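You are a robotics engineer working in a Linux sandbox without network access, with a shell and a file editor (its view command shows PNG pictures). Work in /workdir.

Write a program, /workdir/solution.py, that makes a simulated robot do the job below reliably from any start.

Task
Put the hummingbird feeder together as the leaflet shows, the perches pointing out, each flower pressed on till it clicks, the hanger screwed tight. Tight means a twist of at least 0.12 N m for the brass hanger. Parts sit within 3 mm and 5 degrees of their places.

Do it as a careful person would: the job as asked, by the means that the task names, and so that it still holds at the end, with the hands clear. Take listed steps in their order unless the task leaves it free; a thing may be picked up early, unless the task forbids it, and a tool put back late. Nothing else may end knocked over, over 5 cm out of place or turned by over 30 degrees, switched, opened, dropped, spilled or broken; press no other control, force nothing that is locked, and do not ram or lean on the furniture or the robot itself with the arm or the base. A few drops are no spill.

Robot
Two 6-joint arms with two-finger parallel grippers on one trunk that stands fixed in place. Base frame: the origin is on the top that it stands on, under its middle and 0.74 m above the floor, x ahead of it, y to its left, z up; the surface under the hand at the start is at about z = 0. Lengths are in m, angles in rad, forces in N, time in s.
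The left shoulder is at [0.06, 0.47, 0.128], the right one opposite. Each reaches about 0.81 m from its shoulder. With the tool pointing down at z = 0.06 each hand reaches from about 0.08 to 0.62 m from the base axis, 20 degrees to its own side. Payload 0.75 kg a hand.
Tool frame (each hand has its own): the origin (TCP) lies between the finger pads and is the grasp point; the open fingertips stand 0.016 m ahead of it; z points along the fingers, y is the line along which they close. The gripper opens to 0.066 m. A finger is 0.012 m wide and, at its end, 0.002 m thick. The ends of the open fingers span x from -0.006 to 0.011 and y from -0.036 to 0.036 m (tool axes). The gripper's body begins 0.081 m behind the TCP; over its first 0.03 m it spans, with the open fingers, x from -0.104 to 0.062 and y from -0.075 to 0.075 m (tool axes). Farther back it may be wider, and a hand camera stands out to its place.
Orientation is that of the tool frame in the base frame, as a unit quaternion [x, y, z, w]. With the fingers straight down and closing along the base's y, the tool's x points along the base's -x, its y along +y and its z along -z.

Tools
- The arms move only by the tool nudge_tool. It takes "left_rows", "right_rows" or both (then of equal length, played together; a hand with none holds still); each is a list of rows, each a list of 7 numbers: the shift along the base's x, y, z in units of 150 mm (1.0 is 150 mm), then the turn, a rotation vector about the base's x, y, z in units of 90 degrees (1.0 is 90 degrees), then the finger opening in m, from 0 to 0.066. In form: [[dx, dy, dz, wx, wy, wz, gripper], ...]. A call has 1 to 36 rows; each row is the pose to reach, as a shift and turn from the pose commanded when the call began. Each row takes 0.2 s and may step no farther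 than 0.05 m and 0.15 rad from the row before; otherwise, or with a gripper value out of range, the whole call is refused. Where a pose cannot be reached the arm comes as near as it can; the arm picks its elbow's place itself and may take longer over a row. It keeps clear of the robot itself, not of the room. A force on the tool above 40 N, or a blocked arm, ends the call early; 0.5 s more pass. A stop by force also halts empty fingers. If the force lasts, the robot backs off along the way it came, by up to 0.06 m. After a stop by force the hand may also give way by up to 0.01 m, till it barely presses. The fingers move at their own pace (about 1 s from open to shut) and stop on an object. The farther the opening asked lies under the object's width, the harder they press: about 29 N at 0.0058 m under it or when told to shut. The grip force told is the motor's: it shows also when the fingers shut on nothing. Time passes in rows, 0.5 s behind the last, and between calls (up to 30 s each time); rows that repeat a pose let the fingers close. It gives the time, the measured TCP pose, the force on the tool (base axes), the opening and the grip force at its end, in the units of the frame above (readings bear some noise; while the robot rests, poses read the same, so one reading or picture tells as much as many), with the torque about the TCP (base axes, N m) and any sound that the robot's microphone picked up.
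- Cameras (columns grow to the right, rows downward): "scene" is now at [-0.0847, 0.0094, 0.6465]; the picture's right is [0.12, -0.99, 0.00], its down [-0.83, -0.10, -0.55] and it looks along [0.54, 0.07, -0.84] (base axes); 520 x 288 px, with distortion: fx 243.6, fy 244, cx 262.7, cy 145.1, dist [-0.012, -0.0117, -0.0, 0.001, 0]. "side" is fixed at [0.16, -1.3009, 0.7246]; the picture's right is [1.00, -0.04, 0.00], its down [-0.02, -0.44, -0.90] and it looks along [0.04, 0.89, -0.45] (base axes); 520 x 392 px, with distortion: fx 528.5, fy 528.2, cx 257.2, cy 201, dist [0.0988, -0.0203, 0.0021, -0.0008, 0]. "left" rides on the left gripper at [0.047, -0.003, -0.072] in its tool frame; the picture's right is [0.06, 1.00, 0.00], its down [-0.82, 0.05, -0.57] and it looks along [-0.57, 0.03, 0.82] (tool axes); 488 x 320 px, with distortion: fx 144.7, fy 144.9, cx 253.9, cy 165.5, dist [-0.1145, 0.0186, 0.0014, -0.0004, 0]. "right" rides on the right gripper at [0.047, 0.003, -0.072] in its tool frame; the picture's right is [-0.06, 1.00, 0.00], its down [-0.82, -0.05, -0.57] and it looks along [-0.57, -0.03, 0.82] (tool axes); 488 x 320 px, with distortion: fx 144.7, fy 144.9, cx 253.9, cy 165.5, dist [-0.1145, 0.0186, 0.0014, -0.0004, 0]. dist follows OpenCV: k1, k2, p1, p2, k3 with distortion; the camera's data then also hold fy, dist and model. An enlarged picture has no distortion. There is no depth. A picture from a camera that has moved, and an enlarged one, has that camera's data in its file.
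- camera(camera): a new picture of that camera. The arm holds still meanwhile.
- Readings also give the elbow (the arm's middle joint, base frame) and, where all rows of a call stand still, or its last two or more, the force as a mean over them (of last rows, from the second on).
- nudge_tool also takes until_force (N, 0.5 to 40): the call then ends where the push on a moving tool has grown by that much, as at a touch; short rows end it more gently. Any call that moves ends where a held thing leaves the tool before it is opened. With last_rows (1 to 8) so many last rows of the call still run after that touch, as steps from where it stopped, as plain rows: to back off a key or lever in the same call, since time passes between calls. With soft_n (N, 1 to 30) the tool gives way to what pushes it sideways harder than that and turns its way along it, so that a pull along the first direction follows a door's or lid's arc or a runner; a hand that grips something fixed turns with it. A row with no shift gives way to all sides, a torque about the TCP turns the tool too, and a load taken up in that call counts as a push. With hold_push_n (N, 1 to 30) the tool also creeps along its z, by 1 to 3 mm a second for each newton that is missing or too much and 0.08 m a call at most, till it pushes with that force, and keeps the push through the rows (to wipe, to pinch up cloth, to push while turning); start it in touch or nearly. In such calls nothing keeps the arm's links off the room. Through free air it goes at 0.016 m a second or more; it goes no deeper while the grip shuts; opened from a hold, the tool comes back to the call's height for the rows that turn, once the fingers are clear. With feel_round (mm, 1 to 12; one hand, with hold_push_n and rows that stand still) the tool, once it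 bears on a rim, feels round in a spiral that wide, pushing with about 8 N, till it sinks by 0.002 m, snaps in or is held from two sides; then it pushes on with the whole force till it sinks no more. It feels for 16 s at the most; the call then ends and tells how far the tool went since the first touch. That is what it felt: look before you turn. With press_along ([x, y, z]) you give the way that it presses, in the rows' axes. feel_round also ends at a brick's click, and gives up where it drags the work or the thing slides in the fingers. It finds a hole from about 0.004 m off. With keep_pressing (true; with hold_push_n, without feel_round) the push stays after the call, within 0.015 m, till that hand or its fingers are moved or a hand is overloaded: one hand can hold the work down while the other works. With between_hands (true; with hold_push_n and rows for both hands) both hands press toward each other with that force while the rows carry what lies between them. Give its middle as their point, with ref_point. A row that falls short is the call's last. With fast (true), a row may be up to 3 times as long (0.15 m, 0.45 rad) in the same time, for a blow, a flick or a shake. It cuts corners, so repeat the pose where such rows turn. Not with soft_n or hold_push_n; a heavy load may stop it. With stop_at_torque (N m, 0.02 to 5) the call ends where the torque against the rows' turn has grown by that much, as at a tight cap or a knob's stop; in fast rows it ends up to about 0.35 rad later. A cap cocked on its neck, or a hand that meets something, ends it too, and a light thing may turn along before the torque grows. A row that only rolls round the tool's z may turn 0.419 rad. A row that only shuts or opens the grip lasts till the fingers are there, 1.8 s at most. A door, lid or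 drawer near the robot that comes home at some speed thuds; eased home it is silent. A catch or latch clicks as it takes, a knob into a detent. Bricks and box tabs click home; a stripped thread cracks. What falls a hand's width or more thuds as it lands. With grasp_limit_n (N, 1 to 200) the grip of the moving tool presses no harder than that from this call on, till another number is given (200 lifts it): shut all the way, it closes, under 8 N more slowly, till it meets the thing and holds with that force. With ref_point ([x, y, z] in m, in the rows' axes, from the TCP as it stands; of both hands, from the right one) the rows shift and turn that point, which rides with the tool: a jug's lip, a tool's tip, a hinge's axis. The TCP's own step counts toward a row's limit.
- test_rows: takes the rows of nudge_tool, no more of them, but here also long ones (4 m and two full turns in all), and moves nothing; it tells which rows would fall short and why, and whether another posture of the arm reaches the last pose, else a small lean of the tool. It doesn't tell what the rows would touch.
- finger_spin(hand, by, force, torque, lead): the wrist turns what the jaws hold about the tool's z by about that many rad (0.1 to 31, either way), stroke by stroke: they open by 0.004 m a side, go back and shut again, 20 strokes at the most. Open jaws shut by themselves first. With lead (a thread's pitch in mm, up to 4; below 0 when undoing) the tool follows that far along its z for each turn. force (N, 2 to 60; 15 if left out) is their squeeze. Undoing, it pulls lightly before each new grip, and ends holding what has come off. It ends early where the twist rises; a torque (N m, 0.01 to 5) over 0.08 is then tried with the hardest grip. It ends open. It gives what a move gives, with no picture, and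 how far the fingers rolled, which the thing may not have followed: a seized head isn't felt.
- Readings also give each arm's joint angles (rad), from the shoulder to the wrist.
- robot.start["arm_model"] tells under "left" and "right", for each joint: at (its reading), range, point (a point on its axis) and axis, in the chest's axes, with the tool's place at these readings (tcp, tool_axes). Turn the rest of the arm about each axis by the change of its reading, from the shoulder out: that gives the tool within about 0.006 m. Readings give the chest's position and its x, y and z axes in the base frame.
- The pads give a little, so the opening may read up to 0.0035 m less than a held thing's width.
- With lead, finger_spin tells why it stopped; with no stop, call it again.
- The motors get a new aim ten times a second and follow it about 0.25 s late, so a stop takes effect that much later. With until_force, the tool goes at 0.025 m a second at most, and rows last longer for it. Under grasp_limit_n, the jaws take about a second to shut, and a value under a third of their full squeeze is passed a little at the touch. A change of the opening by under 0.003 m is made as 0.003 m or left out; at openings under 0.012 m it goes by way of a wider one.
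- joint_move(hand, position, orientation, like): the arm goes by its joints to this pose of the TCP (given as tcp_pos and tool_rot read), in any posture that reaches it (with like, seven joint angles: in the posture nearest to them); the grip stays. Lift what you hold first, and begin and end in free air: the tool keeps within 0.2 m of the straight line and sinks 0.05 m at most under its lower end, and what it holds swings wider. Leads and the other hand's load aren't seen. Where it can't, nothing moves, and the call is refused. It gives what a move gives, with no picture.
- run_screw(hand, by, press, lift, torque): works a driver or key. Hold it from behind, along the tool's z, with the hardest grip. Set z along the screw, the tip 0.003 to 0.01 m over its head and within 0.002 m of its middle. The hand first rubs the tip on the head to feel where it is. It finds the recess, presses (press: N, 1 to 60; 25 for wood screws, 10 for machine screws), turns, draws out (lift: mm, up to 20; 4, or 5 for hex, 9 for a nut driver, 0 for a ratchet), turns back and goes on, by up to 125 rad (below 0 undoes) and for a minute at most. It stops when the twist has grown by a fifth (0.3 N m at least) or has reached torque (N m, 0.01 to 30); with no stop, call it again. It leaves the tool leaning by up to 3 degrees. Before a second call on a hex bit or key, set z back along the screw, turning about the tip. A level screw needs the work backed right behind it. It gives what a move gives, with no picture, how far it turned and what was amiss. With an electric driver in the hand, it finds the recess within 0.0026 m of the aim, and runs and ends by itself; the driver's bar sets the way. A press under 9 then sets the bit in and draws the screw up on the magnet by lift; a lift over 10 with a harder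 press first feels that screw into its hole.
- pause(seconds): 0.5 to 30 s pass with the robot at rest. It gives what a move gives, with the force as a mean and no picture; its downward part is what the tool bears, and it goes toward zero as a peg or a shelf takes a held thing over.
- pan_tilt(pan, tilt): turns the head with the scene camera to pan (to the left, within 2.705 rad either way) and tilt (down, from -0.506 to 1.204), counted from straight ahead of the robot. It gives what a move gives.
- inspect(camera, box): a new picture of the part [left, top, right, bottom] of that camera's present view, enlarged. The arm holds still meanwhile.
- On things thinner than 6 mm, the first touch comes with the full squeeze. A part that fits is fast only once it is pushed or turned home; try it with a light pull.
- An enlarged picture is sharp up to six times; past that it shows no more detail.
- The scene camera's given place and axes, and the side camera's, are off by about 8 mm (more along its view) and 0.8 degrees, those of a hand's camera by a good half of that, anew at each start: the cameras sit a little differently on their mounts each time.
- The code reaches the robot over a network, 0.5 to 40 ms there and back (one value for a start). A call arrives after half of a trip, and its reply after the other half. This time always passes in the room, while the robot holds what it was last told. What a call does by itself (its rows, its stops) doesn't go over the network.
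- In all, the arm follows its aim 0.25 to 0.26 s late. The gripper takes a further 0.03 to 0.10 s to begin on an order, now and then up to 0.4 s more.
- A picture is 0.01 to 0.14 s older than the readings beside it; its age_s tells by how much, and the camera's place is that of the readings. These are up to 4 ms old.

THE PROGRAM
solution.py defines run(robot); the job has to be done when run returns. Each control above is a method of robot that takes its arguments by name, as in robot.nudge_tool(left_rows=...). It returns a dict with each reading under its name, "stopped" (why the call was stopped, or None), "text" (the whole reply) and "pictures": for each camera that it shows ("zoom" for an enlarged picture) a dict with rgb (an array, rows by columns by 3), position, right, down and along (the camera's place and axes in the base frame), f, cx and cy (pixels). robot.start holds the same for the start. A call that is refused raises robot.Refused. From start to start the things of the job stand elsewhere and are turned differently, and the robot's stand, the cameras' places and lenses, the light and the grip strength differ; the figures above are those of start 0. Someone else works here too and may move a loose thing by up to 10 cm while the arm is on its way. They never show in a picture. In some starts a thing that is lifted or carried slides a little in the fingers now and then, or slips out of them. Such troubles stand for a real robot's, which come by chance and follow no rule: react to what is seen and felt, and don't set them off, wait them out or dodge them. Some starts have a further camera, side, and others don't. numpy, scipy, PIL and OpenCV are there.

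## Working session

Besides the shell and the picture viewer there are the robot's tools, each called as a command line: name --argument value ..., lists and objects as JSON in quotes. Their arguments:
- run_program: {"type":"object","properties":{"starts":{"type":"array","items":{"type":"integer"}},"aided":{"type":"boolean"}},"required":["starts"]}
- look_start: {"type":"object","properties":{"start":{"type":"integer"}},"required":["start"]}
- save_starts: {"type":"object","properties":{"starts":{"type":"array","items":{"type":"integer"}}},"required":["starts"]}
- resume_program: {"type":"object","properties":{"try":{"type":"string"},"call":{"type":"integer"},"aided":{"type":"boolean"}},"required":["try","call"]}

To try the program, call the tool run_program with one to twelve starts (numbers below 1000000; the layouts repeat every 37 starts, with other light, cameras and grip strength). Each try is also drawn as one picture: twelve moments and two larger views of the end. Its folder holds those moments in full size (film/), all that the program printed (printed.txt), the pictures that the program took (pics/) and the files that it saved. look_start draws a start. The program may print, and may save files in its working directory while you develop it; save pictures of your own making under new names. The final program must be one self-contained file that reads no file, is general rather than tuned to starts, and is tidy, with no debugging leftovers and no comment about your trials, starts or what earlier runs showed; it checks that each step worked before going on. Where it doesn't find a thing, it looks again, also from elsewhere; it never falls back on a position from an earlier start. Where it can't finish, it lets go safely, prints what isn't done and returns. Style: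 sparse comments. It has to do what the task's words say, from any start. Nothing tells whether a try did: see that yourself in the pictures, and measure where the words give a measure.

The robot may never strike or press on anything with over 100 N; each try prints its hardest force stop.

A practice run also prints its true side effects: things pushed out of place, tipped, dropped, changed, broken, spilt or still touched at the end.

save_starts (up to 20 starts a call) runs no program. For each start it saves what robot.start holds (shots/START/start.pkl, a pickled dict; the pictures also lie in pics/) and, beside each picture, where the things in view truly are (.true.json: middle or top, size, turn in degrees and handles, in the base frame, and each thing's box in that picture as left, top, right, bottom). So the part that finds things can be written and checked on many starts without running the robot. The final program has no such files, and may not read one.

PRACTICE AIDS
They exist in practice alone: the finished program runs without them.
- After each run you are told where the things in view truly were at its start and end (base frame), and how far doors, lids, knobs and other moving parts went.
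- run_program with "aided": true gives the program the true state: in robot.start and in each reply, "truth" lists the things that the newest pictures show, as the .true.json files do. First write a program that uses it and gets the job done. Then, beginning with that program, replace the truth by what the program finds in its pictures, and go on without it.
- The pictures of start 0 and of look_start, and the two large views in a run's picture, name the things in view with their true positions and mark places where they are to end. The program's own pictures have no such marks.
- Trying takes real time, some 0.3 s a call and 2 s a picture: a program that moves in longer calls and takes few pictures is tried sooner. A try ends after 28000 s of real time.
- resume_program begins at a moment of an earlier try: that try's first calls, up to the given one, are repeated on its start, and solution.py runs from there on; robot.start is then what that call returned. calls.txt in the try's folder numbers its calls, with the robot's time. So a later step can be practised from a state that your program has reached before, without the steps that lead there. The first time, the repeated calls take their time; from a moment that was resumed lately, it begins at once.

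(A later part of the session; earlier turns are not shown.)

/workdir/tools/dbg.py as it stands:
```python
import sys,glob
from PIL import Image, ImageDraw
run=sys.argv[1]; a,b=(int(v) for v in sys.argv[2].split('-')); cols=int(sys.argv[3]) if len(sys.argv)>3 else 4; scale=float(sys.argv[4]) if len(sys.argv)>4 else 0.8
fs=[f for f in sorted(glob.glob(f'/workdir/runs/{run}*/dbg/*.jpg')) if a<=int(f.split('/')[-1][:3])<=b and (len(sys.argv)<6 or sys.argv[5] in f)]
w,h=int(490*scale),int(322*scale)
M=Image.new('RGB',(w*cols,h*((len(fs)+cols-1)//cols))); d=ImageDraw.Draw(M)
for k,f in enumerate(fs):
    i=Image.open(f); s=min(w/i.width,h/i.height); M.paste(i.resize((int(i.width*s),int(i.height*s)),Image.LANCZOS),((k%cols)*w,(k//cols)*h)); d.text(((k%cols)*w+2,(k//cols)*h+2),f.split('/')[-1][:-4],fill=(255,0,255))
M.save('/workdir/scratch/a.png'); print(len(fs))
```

run_program --starts '[2,4,5,6]'

```text
start 2: the program ran to its end; ended at 1208 s after 1028 calls; force stops 1, the hardest at 40 N; side effects: none; picture: runs/036_start2/film.png
truly, at the start (base frame, m): nectar basin middle [0.226, 0.091, 0.047], turned -85.0 degrees; feeder perch middle [0.156, 0.281, 0.016], turned 124.0 degrees; feeder perch middle [0.195, 0.43, 0.018], turned 69.0 degrees; feeder perch middle [0.28, 0.346, 0.018], turned -161.0 degrees; feeder perch middle [0.303, 0.432, 0.018], turned 6.0 degrees; basin gasket middle [0.391, 0.314, 0.015], turned -90.0 degrees; feeder cover middle [0.43, -0.236, 0.025], turned -154.0 degrees; bee guard middle [0.249, -0.084, 0.023], turned -170.0 degrees; bee guard middle [0.415, -0.026, 0.013], turned 110.0 degrees; bee guard middle [0.241, -0.041, 0.023], turned -75.0 degrees; bee guard middle [0.387, -0.107, 0.023], turned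 125.0 degrees; ant moat middle [0.373, 0.452, 0.023], turned 34.0 degrees; feeder flower middle [0.108, -0.003, 0.011], turned 46.0 degrees; feeder flower middle [0.125, -0.097, 0.011], turned 4.0 degrees; feeder flower middle [0.138, -0.213, 0.011], turned -128.0 degrees; feeder flower middle [0.205, -0.256, 0.021], turned -146.0 degrees
truly, at the end (base frame, m): nectar basin middle [0.235, 0.086, 0.047], turned -91.0 degrees; feeder perch middle [0.167, 0.155, 0.016], turned 134.0 degrees; feeder perch middle [0.302, 0.017, 0.016], turned -46.0 degrees; feeder perch middle [0.166, 0.019, 0.016], turned -136.0 degrees; feeder perch middle [0.304, 0.154, 0.016], turned 44.0 degrees; basin gasket middle [0.236, 0.086, 0.027], turned -60.0 degrees; feeder cover middle [0.235, 0.087, 0.043], turned -91.0 degrees; bee guard middle [0.267, 0.053, 0.042], turned 59.0 degrees; bee guard middle [0.202, 0.054, 0.042], turned -149.0 degrees; bee guard middle [0.203, 0.118, 0.042], turned 120.0 degrees; bee guard middle [0.268, 0.118, 0.042], turned -108.0 degrees; ant moat middle [0.235, 0.086, 0.073], turned 27.0 degrees; feeder flower middle [0.202, 0.054, 0.048], turned -148.0 degrees; feeder flower middle [0.267, 0.053, 0.048], turned -160.0 degrees; feeder flower middle [0.268, 0.118, 0.048], turned -93.0 degrees; feeder flower middle [0.203, 0.119, 0.048], turned -19.0 degrees
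Trying again: the basin is not where it was
Done: the feeder is together and the hanger is tight.
RESULT real 1942 s

start 4: the program ran to its end; ended at 1193 s after 1046 calls; force stops 0; side effects: none; picture: runs/036_start4/film.png
truly, at the start (base frame, m): nectar basin middle [0.293, 0.032, 0.047], turned 55.0 degrees; feeder perch middle [0.154, 0.272, 0.013], turned -63.0 degrees; feeder perch middle [0.154, 0.353, 0.015], turned -33.0 degrees; feeder perch middle [0.261, 0.322, 0.018], turned 175.0 degrees; feeder perch middle [0.243, 0.175, 0.014], turned 126.0 degrees; basin gasket middle [0.391, 0.264, 0.015], turned -90.0 degrees; feeder cover middle [0.44, -0.27, 0.025], turned 15.0 degrees; bee guard middle [0.392, -0.148, 0.023], turned -11.0 degrees; bee guard middle [0.443, -0.082, 0.013], turned -151.0 degrees; bee guard middle [0.327, -0.259, 0.023], turned -6.0 degrees; bee guard middle [0.294, -0.113, 0.023], turned 123.0 degrees; ant moat middle [0.239, 0.397, 0.023], turned 89.0 degrees; feeder flower middle [0.131, -0.105, 0.011], turned -14.0 degrees; feeder flower middle [0.229, -0.168, 0.021], turned 115.0 degrees; feeder flower middle [0.117, -0.34, 0.011], turned -20.0 degrees; feeder flower middle [0.224, -0.264, 0.021], turned 8.0 degrees
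truly, at the end (base frame, m): nectar basin middle [0.188, 0.045, 0.047], turned 85.0 degrees; feeder perch middle [0.25, -0.029, 0.016], turned -50.0 degrees; feeder perch middle [0.262, 0.107, 0.016], turned 40.0 degrees; feeder perch middle [0.114, -0.017, 0.016], turned -140.0 degrees; feeder perch middle [0.126, 0.119, 0.016], turned 128.0 degrees; basin gasket middle [0.188, 0.045, 0.027], turned 143.0 degrees; feeder cover middle [0.188, 0.046, 0.044], turned -5.0 degrees; bee guard middle [0.159, 0.081, 0.042], turned 55.0 degrees; bee guard middle [0.223, 0.076, 0.042], turned 116.0 degrees; bee guard middle [0.217, 0.011, 0.042], turned -77.0 degrees; bee guard middle [0.153, 0.016, 0.042], turned -96.0 degrees; ant moat middle [0.188, 0.046, 0.073], turned 85.0 degrees; feeder flower middle [0.153, 0.016, 0.048], turned 65.0 degrees; feeder flower middle [0.217, 0.01, 0.048], turned 40.0 degrees; feeder flower middle [0.223, 0.075, 0.048], turned 142.0 degrees; feeder flower middle [0.158, 0.081, 0.048], turned 151.0 degrees
Trying again: the views of the left hand do not agree
Done: the feeder is together and the hanger is tight.
RESULT real 1808 s

start 5: the program crashed; ended at 964 s after 753 calls; force stops 3, the hardest at 50 N; side effects: hum guard3 is still touched; picture: runs/036_start5/film.png
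truly, at the start (base frame, m): nectar basin middle [0.326, -0.006, 0.047], turned 7.0 degrees; feeder perch middle [0.174, 0.192, 0.018], turned 73.0 degrees; feeder perch middle [0.193, 0.283, 0.018], turned 90.0 degrees; feeder perch middle [0.208, 0.353, 0.018], turned 149.0 degrees; feeder perch middle [0.243, 0.181, 0.018], turned -97.0 degrees; basin gasket middle [0.391, 0.214, 0.015], turned -90.0 degrees; feeder cover middle [0.442, -0.32, 0.025], turned 176.0 degrees; bee guard middle [0.241, -0.168, 0.023], turned 24.0 degrees; bee guard middle [0.338, -0.135, 0.013], turned 152.0 degrees; bee guard middle [0.397, -0.133, 0.013], turned 126.0 degrees; bee guard middle [0.291, -0.155, 0.023], turned -37.0 degrees; ant moat middle [0.355, 0.332, 0.023], turned -90.0 degrees; feeder flower middle [0.211, -0.225, 0.021], turned -141.0 degrees; feeder flower middle [0.122, -0.095, 0.011], turned -64.0 degrees; feeder flower middle [0.137, -0.273, 0.011], turned 110.0 degrees; feeder flower middle [0.152, -0.359, 0.011], turned 9.0 degrees
truly, at the end (base frame, m): nectar basin middle [0.174, 0.017, 0.047], turned -5.0 degrees; feeder perch middle [0.248, 0.079, 0.016], turned 40.0 degrees; feeder perch middle [0.1, -0.045, 0.016], turned -140.0 degrees; feeder perch middle [0.359, -0.11, 0.005], turned 159.0 degrees; feeder perch middle [0.112, 0.091, 0.016], turned 130.0 degrees; basin gasket middle [0.173, 0.018, 0.031], turned 64.0 degrees; feeder cover middle [0.174, 0.016, 0.047], turned 85.0 degrees; bee guard middle [0.204, -0.017, 0.042], turned -63.0 degrees; bee guard middle [0.329, -0.157, 0.012], turned 155.0 degrees; bee guard middle [0.397, -0.133, 0.013], turned 126.0 degrees; bee guard middle [0.139, -0.014, 0.086], turned 120.0 degrees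; ant moat middle [0.355, 0.332, 0.023], turned -90.0 degrees; feeder flower middle [0.212, -0.247, 0.021], turned -141.0 degrees; feeder flower middle [0.122, -0.095, 0.011], turned -64.0 degrees; feeder flower middle [0.137, -0.273, 0.011], turned 110.0 degrees; feeder flower middle [0.152, -0.359, 0.011], turned 9.0 degrees
Trying again: the views of the right hand do not agree
No gasket sits well on the seat.
Trying again: the right arm was stopped: stopped in row 8 (right hand): the force on the tool passed its limit at 41 N (the readings are from after th
No cover sits well on the seat.
Trying again: the right arm was stopped: stopped in row 9 (right hand): the force on the tool passed its limit at 44 N (the readings are from after th
No cover sits well on the seat.
Trying again: the basin is not where it was
Trying again: the basin is not where it was
Trying again: the basin is not where it was
Trying again: the basin is not where it was
Trying again: the basin is not where it was
Trying again: the basin is not where it was
Trying again: the basin is not where it was
too many troubles

start 6: the program ran to its end; ended at 663 s after 543 calls; force stops 0; side effects: none; picture: runs/036_start6/film.png
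truly, at the start (base frame, m): nectar basin middle [0.313, -0.025, 0.047], turned 149.0 degrees; feeder perch middle [0.199, 0.224, 0.018], turned -103.0 degrees; feeder perch middle [0.167, 0.324, 0.018], turned 168.0 degrees; feeder perch middle [0.241, 0.125, 0.013], turned 134.0 degrees; feeder perch middle [0.305, 0.343, 0.018], turned -159.0 degrees; basin gasket middle [0.391, 0.214, 0.015], turned -90.0 degrees; feeder cover middle [0.378, -0.318, 0.027], turned -17.0 degrees; bee guard middle [0.27, -0.193, 0.023], turned -104.0 degrees; bee guard middle [0.314, -0.186, 0.023], turned 58.0 degrees; bee guard middle [0.391, -0.184, 0.023], turned -112.0 degrees; bee guard middle [0.35, -0.199, 0.023], turned 23.0 degrees; ant moat middle [0.273, 0.209, 0.023], turned -64.0 degrees; feeder flower middle [0.2, -0.194, 0.021], turned 3.0 degrees; feeder flower middle [0.144, -0.174, 0.011], turned 139.0 degrees; feeder flower middle [0.106, -0.301, 0.011], turned -34.0 degrees; feeder flower middle [0.216, -0.351, 0.021], turned 158.0 degrees
truly, at the end (base frame, m): nectar basin middle [0.368, -0.006, 0.047], turned 142.0 degrees; feeder perch middle [0.199, 0.224, 0.018], turned -103.0 degrees; feeder perch middle [0.272, -0.019, 0.016], turned -173.0 degrees; feeder perch middle [0.356, 0.089, 0.016], turned 97.0 degrees; feeder perch middle [0.179, 0.082, 0.008], turned -80.0 degrees; basin gasket middle [0.391, 0.214, 0.015], turned -90.0 degrees; feeder cover middle [0.378, -0.318, 0.027], turned -17.0 degrees; bee guard middle [0.27, -0.193, 0.023], turned -104.0 degrees; bee guard middle [0.314, -0.186, 0.023], turned 58.0 degrees; bee guard middle [0.391, -0.184, 0.023], turned -112.0 degrees; bee guard middle [0.35, -0.199, 0.023], turned 23.0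 degrees; ant moat middle [0.273, 0.209, 0.023], turned -64.0 degrees; feeder flower middle [0.2, -0.194, 0.021], turned 3.0 degrees; feeder flower middle [0.144, -0.174, 0.011], turned 139.0 degrees; feeder flower middle [0.106, -0.301, 0.011], turned -34.0 degrees; feeder flower middle [0.216, -0.351, 0.021], turned 158.0 degrees
Trying again: the views of the right hand do not agree
Trying again: the left arm cannot reach [373.  -1. 118.]
Trying again: the left arm cannot reach [371.  -2. 117.]
Trying again: the left arm cannot reach [374.   1. 117.]
Trying again: the left arm cannot reach [369.  -1. 117.]
Giving up: too many attempts have failed
Not done: 2 perch, 1 gasket, 1 cover, 4 bee guard, 4 flower, 1 ant moat, 1 hanger
RESULT real 803 s
```

```bash
cd /workdir; cut -c1-200 runs/036_start6/log.txt | grep -v -E "survey|  seat |picked|  held|  lower" | head -90
```

```text
[  11     7]   feeder #1 score 1.00/0.75 share 1.00 [311.3  -7.4   9. ] tilt 0@-157 yaw 14
[  15    13]   cal view [4] score 0.16/0.15 share 0.93
[  17    16]   cal view [5] score 0.10/0.10 share 0.84
[  19    19]   cal view [6] score 0.10/0.15 share 0.94
[  21    22]   cal view [7] score 0.12/0.11 share 0.92
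[  23    25]   cal view [8] score 0.07/0.10 share 0.90
[  25    28]   cal view [9] score 0.16/0.13 share 0.91
Trying again: the views of the right hand do not agree
[  33    35]   feeder #10 score 1.00/0.75 share 1.00 [366.6  11.6   9.2] tilt 0@-147 yaw 7
[  53    61] calibrated left [-0.4  0.1  0.3 -2.1  2.   2.5] [371.1   1.1   0. ] tilt 0@0 yaw 8 misfits [1.4 1.6 1.9 3.2 0.9 1.8 6.4] mount [ 1.3  2.3 -0.   0.  -0.1  0. ]
[  59    66]   feeder #19 score 1.00/0.74 share 1.00 [366.7  11.6   9.1] tilt 0@-148 yaw 7
[  59    66] site [366.7  11.6   9.1] tilt 0@-148 yaw 7 -> [210.  10.   0.] tilt 0@0 yaw 45
[  61    71]   feeder #21 score 0.96/0.68 share 1.00 [ 0.2 -0.8 -0.5 -0.2 -0.2  0. ]
[  61    71]   grasp left <lambda> width 16 pitch 0 tilt 0 side 129 skew [0. 0. 0.] tests 0
[  63    74]   feeder #22 score 0.99/0.68 share 0.84 [-0.1  0.3  0.2  0.2  0.1  0. ]
Trying again: the left arm cannot reach [373.  -1. 118.]
[  71    80]   feeder #23 score 1.00/0.74 share 1.00 [366.7  11.6   9.1] tilt 0@-146 yaw 7
[  71    80] site [366.7  11.6   9.1] tilt 0@-146 yaw 7 -> [210.  10.   0.] tilt 0@0 yaw 45
[  73    85]   feeder #25 score 0.94/0.67 share 0.95 [-0.2  0.3 -0.1 -0.1  0.  -0.1]
[  73    85]   grasp left <lambda> width 16 pitch 0 tilt 0 side 101 skew [0. 0. 0.] tests 0
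[  75    87]   feeder #26 score 1.00/0.73 share 0.89 [-0.5 -0.1 -0.2  0.3  0.1  0.1]
Trying again: the left arm cannot reach [371.  -2. 117.]
[  83    94]   feeder #27 score 1.00/0.74 share 1.00 [366.7  11.6   9.1] tilt 0@-144 yaw 7
[  83    94] site [366.7  11.6   9.1] tilt 0@-144 yaw 7 -> [210.  10.   0.] tilt 0@0 yaw 45
[  85    98]   feeder #29 score 0.96/0.68 share 0.95 [ 0.2  0.3 -0.1 -0.1 -0.1  0.1]
[  85    98]   grasp left <lambda> width 16 pitch 0 tilt 0 side 163 skew [0. 0. 0.] tests 0
[  87   101]   feeder #30 score 0.99/0.70 share 0.83 [ 0.3  0.2  0.1  0.3  0.2 -0. ]
Trying again: the left arm cannot reach [374.   1. 117.]
[  95   108]   feeder #31 score 1.00/0.74 share 1.00 [366.7  11.6   9. ] tilt 0@-145 yaw 7
[  95   108] site [366.7  11.6   9. ] tilt 0@-145 yaw 7 -> [210.  10.   0.] tilt 0@0 yaw 45
[  97   112]   feeder #33 score 0.95/0.68 share 0.91 [-0.2  0.1 -0.1 -0.   0.   0. ]
[  97   112]   grasp left <lambda> width 16 pitch 0 tilt 0 side 69 skew [0. 0. 0.] tests 0
[  99   116]   feeder #34 score 0.99/0.73 share 0.83 [-0.7 -0.   0.1  0.4  0.1 -0. ]
Trying again: the left arm cannot reach [369.  -1. 117.]
[ 107   122]   feeder #35 score 1.00/0.74 share 1.00 [366.6  11.6   9.1] tilt 0@-149 yaw 7
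[ 127   149] calibrated right [ 1.5  0.2 -0.3 -0.7 -0.4  3.1] [362.  -1.   0.] tilt 0@0 yaw 7 misfits [0.7 2.1 2.2 1.2 1.1 1.3 1.4] mount [ 5.  -0.5 -4.6  0.8 -0.   0.3]
[ 133   153]   feeder #44 score 1.00/0.74 share 1.00 [366.7  11.7   9.1] tilt 0@-149 yaw 7
[ 137   160] identify hanger #46 #47 score 0.90/0.19 share 1.00 [441.  292.6  25.3] tilt 99@75 yaw 165
[ 139   164] CHECKPOINT prepared call 139 t 163.9
[ 144   164]   feeder #48 score 1.00/0.74 share 1.00 [366.8  11.6   9. ] tilt 0@-148 yaw 7
[ 148   172] identify perch #50 #51 score 0.98/0.93 share 1.00 [249.  122.2   1.9] tilt 15@-47 yaw 136
[ 148   172]   grasp left lay width 14.7 pitch 0 tilt 15 side 136 skew [0. 0. 0.] tests 0
[ 150   176]   follow perch #52 score 0.98/0.93 share 1.00 [ 0.3  0.1 -0.9  1.5  1.3 -0.7]
[ 156   182]   vantage [-188.5  -24.1   45. ] tilt 0 side 97 at [351.7  78.9  28. ]
[ 159   184]   feeder #54 score 0.86/0.54 share 0.58 [ 8.1  1.4  0.7 -0.2 -0.1  0.8]
[ 173   200]   feeder #55 score 0.96/0.71 share 0.48 [-0.  -0.4 -1.2  0.2  0.1  0.1]
[ 173   200]   follow perch #56 score 0.98/0.91 share 0.97 [-0.6  0.4 -0.1 -0.   4.1 -0.1]
[ 173   200]   confirm perch True real 250
[ 177   208] identify perch #57 #58 score 0.94/0.86 share 1.00 [175.6 324.2   9.8] tilt 1@-23 yaw 169
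[ 180   210]   grasp left lay width 14.7 pitch 0 tilt 1 side 169 skew [0. 0. 0.] tests 2
[ 182   212]   follow perch #59 score 0.93/0.92 share 1.00 [ 0.1 -0.6  0.4  1.2  1.1 -0.1]
[ 189   220]   vantage [-15.6 108.9  45. ] tilt 0 side 188 at [290.2 -10.5  27.6]
[ 192   222]   feeder #61 score 0.85/0.64 share 0.47 [ 1.2  0.3 -0.6 -0.2  0.1  0.1]
[ 206   237]   feeder #62 score 0.93/0.69 share 0.36 [-0.2 -0.1  1.3  0.4 -0.2 -0.1]
[ 206   237]   follow perch #63 score 0.99/0.89 share 0.95 [ 0.1  0.4 -0.2 -0.4  1.6  0.5]
[ 206   237]   confirm perch True real 304
[ 210   244] identify perch #64 #65 score 0.97/0.82 share 1.00 [311.3 354.6   9.9] tilt 0@53 yaw -157
[ 210   244]   grasp left standing width 14.7 pitch 0 tilt 0 side 203 skew [0. 0. 0.] tests 2
[ 212   250]   follow perch #66 score 0.98/0.85 share 1.00 [-0.3 -0.7  0.2 -0.4  0.2  0.2]
[ 227   267]   set down [180.   95.9   0. ] tilt 0@83 yaw 120
[ 231   272] identify perch #68 #69 score 0.96/0.89 share 1.00 [179.9  95.3   1.1] tilt 1@141 yaw 120
[ 231   272]   grasp left standing width 14.7 pitch 0 tilt 1 side -60 skew [0. 0. 0.] tests 2
[ 234   282]   follow perch #70 score 0.96/0.85 share 0.85 [ 1.3  0.3 -0.1 -0.2 -1.  -0.5]
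[ 246   298]   set down [177.4  99.8   2.6] tilt 1@132 yaw -80
[ 250   304] identify perch #72 #73 score 0.94/0.92 share 1.00 [177.2  99.1   0.9] tilt 1@-112 yaw -80
[ 250   304]   grasp left standing width 14.7 pitch 0 tilt 1 side 100 skew [0. 0. 0.] tests 2
[ 252   309]   follow perch #74 score 0.97/0.90 share 0.86 [-0.3 -0.1 -0.8 -0.1  0.7 -0.5]
[ 267   324]   set down [177.7  99.1  -0.7] tilt 0@-7 yaw -79
[ 271   330] identify perch #76 #77 score 0.93/0.92 share 1.00 [177.6  98.6   0.5] tilt 1@-122 yaw -79
[ 271   330]   grasp left standing width 14.7 pitch 0 tilt 1 side 101 skew [0. 0. 0.] tests 2
[ 273   335]   follow perch #78 score 0.97/0.83 share 0.85 [-0.5 -0.4 -1.  -0.2  0.9 -0.1]
[ 288   350]   set down [178.1  97.7  -1.1] tilt 1@80 yaw -80
[ 292   356] identify perch #80 #81 score 0.94/0.90 share 1.00 [177.9  97.4   0.7] tilt 1@-96 yaw -79
[ 292   356]   grasp left standing width 14.7 pitch 0 tilt 1 side 101 skew [0. 0. 0.] tests 2
[ 294   361]   follow perch #82 score 0.98/0.88 share 0.87 [-0.5 -0.2 -0.5 -0.2  0.8 -0.3]
[ 310   377]   set down [176.6  98.9  -1. ] tilt 0@-7 yaw -81
[ 314   383] identify perch #84 #85 score 0.93/0.92 share 1.00 [176.6  99.    1.1] tilt 1@-120 yaw -80
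[ 314   383]   grasp left standing width 14.7 pitch 0 tilt 1 side 100 skew [0. 0. 0.] tests 2
[ 316   388]   follow perch #86 score 0.97/0.88 share 0.87 [-0.2 -0.6 -0.9 -0.4  0.9 -0.4]
[ 332   403]   set down [177.6  99.   -1.4] tilt 0@40 yaw -79
[ 336   409] identify perch #88 #89 score 0.93/0.94 share 1.00 [177.5  99.    1.2] tilt 1@-109 yaw -79
[ 336   409]   grasp left standing width 14.7 pitch 0 tilt 1 side 101 skew [0. 0. 0.] tests 2
[ 338   414]   follow perch #90 score 0.97/0.93 share 0.87 [-0.7 -0.6 -1.2 -0.3  1.  -0.4]
[ 351   428]   set down [176.9  99.1  -1. ] tilt 0@75 yaw -79
[ 355   433] identify perch #92 #93 score 0.94/0.94 share 1.00 [176.5  99.    0.9] tilt 1@-104 yaw -79
[ 355   433]   grasp left standing width 14.7 pitch 0 tilt 1 side 101 skew [0. 0. 0.] tests 2
[ 357   438]   follow perch #94 score 0.96/0.83 share 0.86 [-0.2 -0.1 -0.9  0.2  0.7 -0.4]
[ 371   452]   set down [177.5 100.7  -0.9] tilt 0@3 yaw -81
[ 375   458] identify perch #96 #97 score 0.93/0.91 share 1.00 [177.3 100.5   0.8] tilt 1@-109 yaw -80
[ 375   458]   grasp left standing width 14.7 pitch 0 tilt 1 side 100 skew [0. 0. 0.] tests 2
```

```bash
cd /workdir && python3 tools/dbg.py 036_start6 0-999 4 0.7 top
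```

```text
9
```

View /workdir/scratch/a.png

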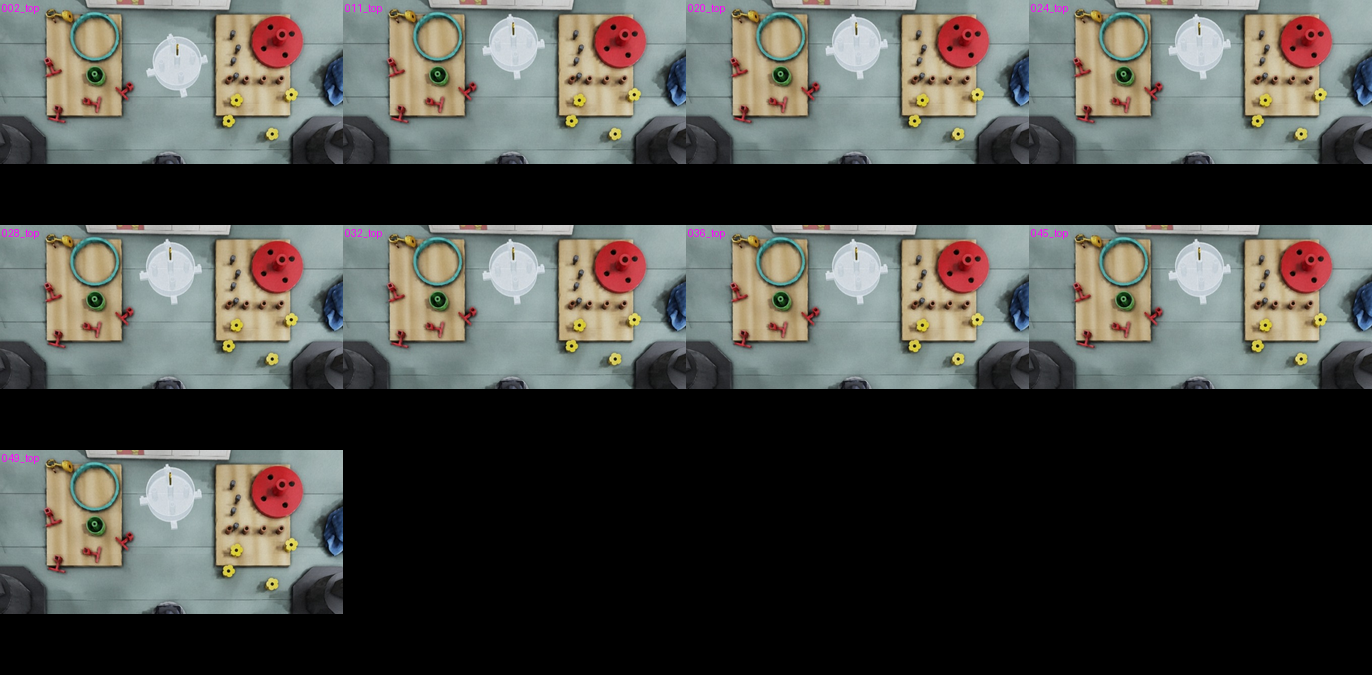

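```bash
cd /workdir && cut -c1-230 runs/036_start5/log.txt | grep -v -E "survey|picked|cal view" | awk '/CHECKPOINT perch/{p=1} p||/site|calibrated/' | head -80
```

```text
[  53    64] calibrated left [-0.5 -0.3  0.5 -0.   0.1  2.1] [359.9  46.7   0. ] tilt 0@0 yaw -38 misfits [1.1 1.6 1.3 1.5 0.8 0.9 1.8] mount [-2.5 -0.4 10.1 -0.1  0.   0.2]
[  59    69] site [365.9  41.7  10.4] tilt 0@-148 yaw -39 -> [250.   0.   0.] tilt 0@0 yaw -31
[ 102   122] calibrated right [-2.1 -0.2  0.1  3.9  0.3 -0.5] [254.1   1.1   0. ] tilt 0@0 yaw -32 misfits [4.2 1.5 2.6 0.8 2.3 1.6 1.8] mount [ 1.7  0.6  1.2 -0.1 -0.4 -0.1]
[ 243   308] CHECKPOINT perch call 243 t 308.2
[ 248   308]   feeder #66 score 0.95/0.71 share 1.00 [255.1  -1.8  10. ] tilt 0@160 yaw -32
[ 252   315] identify gasket #68 #69 score 0.88/0.99 share 1.00 [391.5 217.6  10.1] tilt 0@-109 yaw 2
[ 252   315]   grasp left lay width 7.3 pitch 0 tilt 0 side 146 skew [0. 0. 0.] tests 3
[ 254   318]   follow gasket #70 score 0.94/0.79 share 0.76 [ 0.2 -0.1  0.   0.1  0.2 -0.2]
[ 258   323]   vantage [ 0.  0. 86.] tilt 0 side 38 at [208.   52.4  40.7]
[ 260   328]   held #71 score 0.98/0.89 share 0.51 hold moved [-0.   0.1  0.9] [ 0.  -0.4  0.1]
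[ 261   328]   feeder #72 score 0.89/0.71 share 0.62 [ 0.4 -1.3 -0.4 -0.2 -0.2 -0.2]
[ 270   338]   lower [ 0.1 -1.1 11.8] [-0.7 -0.8 10.6] [-0.9  1.2 10.8] [ 0.4 -0.9 13.5] [ 1.2 -1.1 12.7] ![0.8 0.1 6.4]F2 ![0.6 0.  4.3]F7
[ 274   342]   seat ![0.6 0.  4.3]F8 ![ 0.6 -0.2  4.3]F16 ![ 0.7 -0.4  4.3]F18 ![ 0.6 -0.4  4.2]F23
[ 278   346]   feeder #73 score 0.91/0.61 share 0.65 [ 0.5  0.7 -0.9  0.5 -0.1  0.1]
[ 278   346]   follow gasket #74 score 0.62/0.87 share 0.79 [ -0.    1.8   0.1   5.    1.  -12.6]
No gasket sits well on the seat.
[ 278   346]   confirm gasket False real 461
[ 283   358] identify gasket #75 #76 score 0.96/0.74 share 1.00 [255.8   0.4  25.1] tilt 2@121 yaw 4
[ 283   358]   grasp right lay width 7.3 pitch 0 tilt 2 side 256 skew [0. 0. 0.] tests 3
[ 285   362]   follow gasket #77 score 0.88/0.52 share 0.72 [-0.1 -0.4 -0.2 -0.   0.6  3.8]
[ 292   369]   vantage [ 0.  0. 86.] tilt 1 side 172 at [245.4 -66.1  40.1]
[ 294   373]   held #78 score 0.99/0.75 share 0.61 hold moved [-0.   0.1 -0.2] [ 0.3 -0.   0.8]
[ 295   373]   feeder #79 score 0.91/0.77 share 0.55 [ 3.   2.   1.6 -0.4  0.6 -0.3]
[ 303   382]   lower [ 0.4  1.8 14.3] [ 0.7  1.2 12.9] [ 0.2 -1.5 10.5] [-0.7 -0.  12.7] [ 0.8 -0.5 12.2] ![0.2 0.1 5.9]F2 ![0.3 0.3 4.3]F9
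[ 307   386]   seat ![0.4 0.3 4.4]F12 ![0.5 0.6 4.5]F16 ![0.6 0.8 4.5]F16 ![0.5 0.8 4.5]F23
[ 311   390]   feeder #80 score 0.94/0.48 share 0.64 [ 0.9  0.2 -1.1 -0.   0.2 -0.1]
[ 311   390]   follow gasket #81 score 1.00/0.89 share 0.96 [-0.8  1.4 -0.  -0.8 -0.4 -6. ]
[ 311   390]   confirm gasket True real 517
[ 313   395] CHECKPOINT gasket call 313 t 395.4
[ 318   395]   feeder #82 score 0.78/0.59 share 1.00 [256.9  -1.7   8.4] tilt 0@-123 yaw -32
[ 322   402] identify cover #84 #85 score 0.99/0.89 share 1.00 [ 442.1 -320.9    8.2] tilt 5@-33 yaw 41
[ 322   402]   grasp right lay width 32 pitch 0 tilt 5 side -48 skew [0. 0. 0.] tests 3
[ 324   408]   follow cover #86 score 1.00/0.90 share 0.80 [ 1.4  0.4 -0.3 -0.6 -0.2  0. ]
[ 329   414]   vantage [ -93.4 -165.5   80. ] tilt 0 side -29 at [254.9   0.6  54.8]
[ 331   416]   held #87 score 1.00/0.83 share 0.71 hold moved [-0.  -0.2  0.1] [ 0.2 -0.4 -0.6]
[ 332   416]   feeder #88 score 0.81/0.68 share 0.26 [-2.6  2.1 -0.1 -0.5 -0.6 -0. ]
[ 351   440]   lower [-0.6  1.9 24.7] [-0.7  2.3 24.5] [-1.3  2.5 24.6] [-2.   2.5 24.3] [-2.1  2.5 24.3] ![-2.   2.5 23.8]F27 ![-2.1  2.5 22.7]F34 ![-2.   2.6 22.5]F18 [-2.   2.6 22.5] [-2.1  2.5 22.5] [-2.1  2.5 22.5] [-2.1  2.5
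[ 352   441]   vantage [ -95.1 -164.5   80. ] tilt 1 side -30 at [253.4   4.2  54.8]
[ 354   443]   held #89 score 1.00/0.87 share 0.70 hold moved [-0.4 -0.  -2.5] [-0.4  0.3 -1.3]
[ 355   443]   feeder #90 score 0.83/0.55 share 0.29 [ 0.9 -0.3  0.9 -0.3  0.1  0.3]
[ 372   464]    >> nudge_tool stopped in row 8 (right hand): the force on the tool passed its limit at 41 N (the readings are from after the stop); the commanded pose is now the measured one
[ 373   464]    SHORT stopped in row 8 (ri wanted [ 122.5   65.1  120.8   -6.6  132.2 -140.1] q [ 121.8   60.3  118.8   -7.1  133.  -140.6] slack 61
[ 373   464]   lower [ 0.8  2.8 24. ] [ 0.8  2.7 23.9] [ 0.8  2.7 24. ] [ 0.8  2.7 24.1] [ 0.9  2.7 24.1] ![ 0.9  2.9 24.1]F34 ![ 1.   3.2 24.2]F36 ![ 1.2  3.5 24.1]F21 [ 1.2  3.6 24.2] [ 1.1  3.6 24.2] [ 1.1  3.5 24.2] [ 1.1  3.5
Trying again: the right arm was stopped: stopped in row 8 (right hand): the force on the tool passed its limit at 41 N (the readings are from after the stop); the commanded pose is now the measured one
[ 375   472]    >> nudge_tool heard: thud
[ 376   473]    >> nudge_tool stopped in row 2 (right hand): the force on the tool passed its limit at 50 N (the readings are from after the stop); the commanded pose is now the measured one
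[ 377   474]    SHORT stopped in row 2 (ri wanted [ 31.3   0.6 231.   -7.3  85.4  -7.6] q [ 29.4  -4.5 228.3  -6.6  89.4  -8. ] slack 294
[ 385   478]   feeder #91 score 0.77/0.62 share 1.00 [273.1 -50.3  11.8] tilt 0@-126 yaw -37
[ 387   484]   feeder #93 score 0.73/0.58 share 0.50 [-0.5  1.2  2.3 -0.3 -0.1  0.3]
[ 387   484]   follow cover #94 score 0.17/0.20 share 0.93 [ -3.3 -13.8   0.   -2.3  -1.  -29.2]
No cover sits well on the seat.
[ 387   484]   confirm cover False real 683
[ 393   489]   feeder #95 score 0.77/0.62 share 1.00 [273.1 -50.3  11.8] tilt 0@-124 yaw -37
[ 393   489] site [273.1 -50.3  11.8] tilt 0@-124 yaw -37 -> [180.  20.   0.] tilt 0@0 yaw -52
[ 395   495]   feeder #97 score 0.76/0.51 share 0.72 [ 0.5  0.7 -0.9 -0.2 -0.   0.2]
[ 395   495]   grasp right <lambda> width 16 pitch 0 tilt 0 side 244 skew [0. 0. 0.] tests 3
[ 397   498]   feeder #98 score 0.66/0.59 share 0.61 [ 0.2  0.2 -0.1 -0.1 -0.2 -0.1]
[ 411   514]   set down [179.8  21.2   2. ] tilt 1@-100 yaw -52
[ 419   520]   feeder #99 score 0.75/0.62 share 1.00 [180.1  17.8  10.4] tilt 0@-134 yaw -51
[ 423   527] identify cover #101 #102 score 0.98/0.91 share 1.00 [ 329.3 -395.7   15.2] tilt 11@-58 yaw 20
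[ 423   527]   grasp right lay width 32 pitch 0 tilt 11 side 122 skew [0. 0. 0.] tests 3
[ 425   531]   follow cover #103 score 1.00/0.95 share 0.81 [-0.4  0.6 -0.4  0.3 -0.6  0. ]
[ 432   539]   vantage [-122.5 -145.2   80. ] tilt 1 side 140 at [181.2  19.5  56.5]
[ 434   542]   held #104 score 0.97/0.89 share 0.70 hold moved [-1.1 -0.2  0.2] [-0.2 -0.4 -0.7]
[ 435   542]   feeder #105 score 0.86/0.50 share 0.23 [-1.8 -1.8 -1.3 -0.3 -0.   0.8]
[ 455   564]   lower [-2.1  0.9 23.2] [-2.   0.9 23.2] [-2.   1.1 23.1] [-1.9  1.2 23.1] [-1.8  1.3 23. ] ![-1.5  1.3 21.9]F28 ![-1.3  1.6 21.9]F34 ![-1.2  2.2 22.1]F18 [-1.2  2.2 22.1] [-1.1  2.2 22.2] [-1.1  2.3 22.2] [-1.1  2.3
[ 458   566]   vantage [-122.4 -145.4   80. ] tilt 1 side 140 at [178.2  20.9  55.4]
[ 461   568]   held #106 score 0.98/0.89 share 0.69 hold moved [ 0.1  0.1 -1.4] [ 0.4 -3.9 -1.1]
[ 462   568]   feeder #107 score 0.87/0.67 share 0.15 [ 0.8  0.4 -0.3 -0.3 -0.   1.1]
[ 472   583]    >> nudge_tool stopped in row 9 (right hand): the force on the tool passed its limit at 44 N (the readings are from after the stop); the commanded pose is now the measured one
[ 473   583]    SHORT stopped in row 9 (ri wanted [133.4  59.8 131.9   1.4 122.1 199.5] q [134.   54.5 129.    1.1 124.3 199.2] slack 77
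[ 473   583]   lower [-0.6  0.9 24.2] [-0.6  1.  24.2] [-0.6  1.3 24.2] [-0.6  1.7 24. ] [-0.6  2.  24. ] ![-0.5  3.2 24.2]F36
Trying again: the right arm was stopped: stopped in row 9 (right hand): the force on the tool passed its limit at 44 N (the readings are from after the stop); the commanded pose is now the measured one
[ 481   595]   set down [ 385.8 -272.4    9.8] tilt 1@-165 yaw 100
[ 489   600]   feeder #108 score 0.76/0.61 share 1.00 [183.2  14.9   9.3] tilt 0@-161 yaw -51
[ 491   606]   feeder #110 score 0.76/0.74 share 0.54 [ 5.9  0.4 -1.  -0.2  0.1  0.2]
[ 491   606]   follow cover #111 score 0.20/0.15 share 0.90 [ 3.1  3.8 -0.2  4.6  2.8  0.2]
No cover sits well on the seat.
[ 491   606]   confirm cover False real 858
[ 500   618]   feeder #112 score 0.76/0.61 share 1.00 [183.2  15.    9.3] tilt 0@-159 yaw -51
```

```bash
cd /workdir && python3 tools/dbg.py 036_start5 71-93 4 0.72; cut -c1-200 runs/036_start5/log.txt | grep -v -E "survey|picked|cal view" | tail -32
```

```text
23
[ 675   844]   feeder #160 score 0.51/0.68 share 0.57 [177.4  23.3   3.3] tilt 1@-46 yaw -50
Trying again: the basin is not where it was
[ 684   862]   set down [ 367.9 -300.8   11.3] tilt 1@-102 yaw -9
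[ 690   868] identify bee guard #161 #162 score 0.97/0.85 share 1.00 [ 367.6 -302.    11.4] tilt 1@155 yaw 2
[ 690   868]   grasp right lay width 14.9 pitch 0 tilt 1 side 215 skew [0. 0. 0.] tests 12
[ 692   871]   follow bee guard #163 score 0.95/0.95 share 1.00 [ 0.1  0.4  0.1  0.5  1.  -0.4]
[ 696   876]   vantage [ 0.  0. 45.] tilt 1 side 43 at [141.4 -12.4  61.4]
[ 699   883]   held #164 score 0.86/0.89 share 0.51 hold moved [ 0.3  0.1 -0. ] [-0.3 -0.   0.2]
[ 700   883]   feeder #165 score 0.44/0.64 share 0.58 [-1.4  2.2 -1.5  0.2 -0.1  0. ]
[ 701   883]   feeder #166 score 0.51/0.70 share 0.56 [177.9  21.1  -0.4] tilt 1@50 yaw -51
[ 701   883]   feeder #167 score 0.52/0.67 share 0.56 [177.9  21.2  -0.1] tilt 1@49 yaw -51
Trying again: the basin is not where it was
[ 710   902]   set down [ 367.  -301.2   11.3] tilt 0@-88 yaw -13
[ 716   908] identify bee guard #168 #169 score 0.98/0.85 share 1.00 [ 367.9 -301.9   11.1] tilt 1@154 yaw -0
[ 716   908]   grasp right lay width 14.9 pitch 0 tilt 1 side 214 skew [0. 0. 0.] tests 12
[ 718   911]   follow bee guard #170 score 0.93/0.96 share 1.00 [-0.1  0.3  0.5  0.5  1.   1.2]
[ 722   915]   vantage [ 0.  0. 45.] tilt 1 side 43 at [141.5 -12.3  60.9]
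[ 725   923]   held #171 score 0.77/0.93 share 0.40 hold moved [0.5 0.1 0.2] [-0.5 -0.1 -0.1]
[ 726   923]   feeder #172 score 0.44/0.61 share 0.58 [-1.6  2.2 -1.7  0.2 -0.1 -0.1]
[ 727   923]   feeder #173 score 0.50/0.71 share 0.57 [178.5  21.6  -0.7] tilt 0@38 yaw -50
[ 727   923]   feeder #174 score 0.54/0.62 share 0.56 [177.3  23.4   2.9] tilt 0@-107 yaw -50
Trying again: the basin is not where it was
[ 736   941]   set down [ 369.1 -300.5   11.1] tilt 1@-132 yaw -13
[ 742   948] identify bee guard #175 #176 score 0.98/0.89 share 1.00 [ 369.7 -301.4   10.7] tilt 1@155 yaw 1
[ 742   948]   grasp right lay width 14.9 pitch 0 tilt 1 side 200 skew [0. 0. 0.] tests 12
[ 744   951]   follow bee guard #177 score 0.91/0.95 share 1.00 [-0.3  0.1  0.4  0.1  0.8 -2.7]
[ 748   956]   vantage [ 0.  0. 45.] tilt 1 side 47 at [142.3 -11.8  61.8]
[ 751   964]   held #178 score 0.81/0.94 share 0.39 hold moved [-0.   0.1  0.1] [-0.5  0.3  0.5]
[ 752   964]   feeder #179 score 0.46/0.62 share 0.57 [-1.6  2.1 -1.6  0.1 -0.2 -0.1]
[ 753   964]   feeder #180 score 0.48/0.71 share 0.56 [178.6  21.8  -0.8] tilt 0@19 yaw -50
[ 753   964]   feeder #181 score 0.57/0.57 share 0.56 [177.   21.6   1. ] tilt 1@101 yaw -51
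Trying again: the basin is not where it was
```

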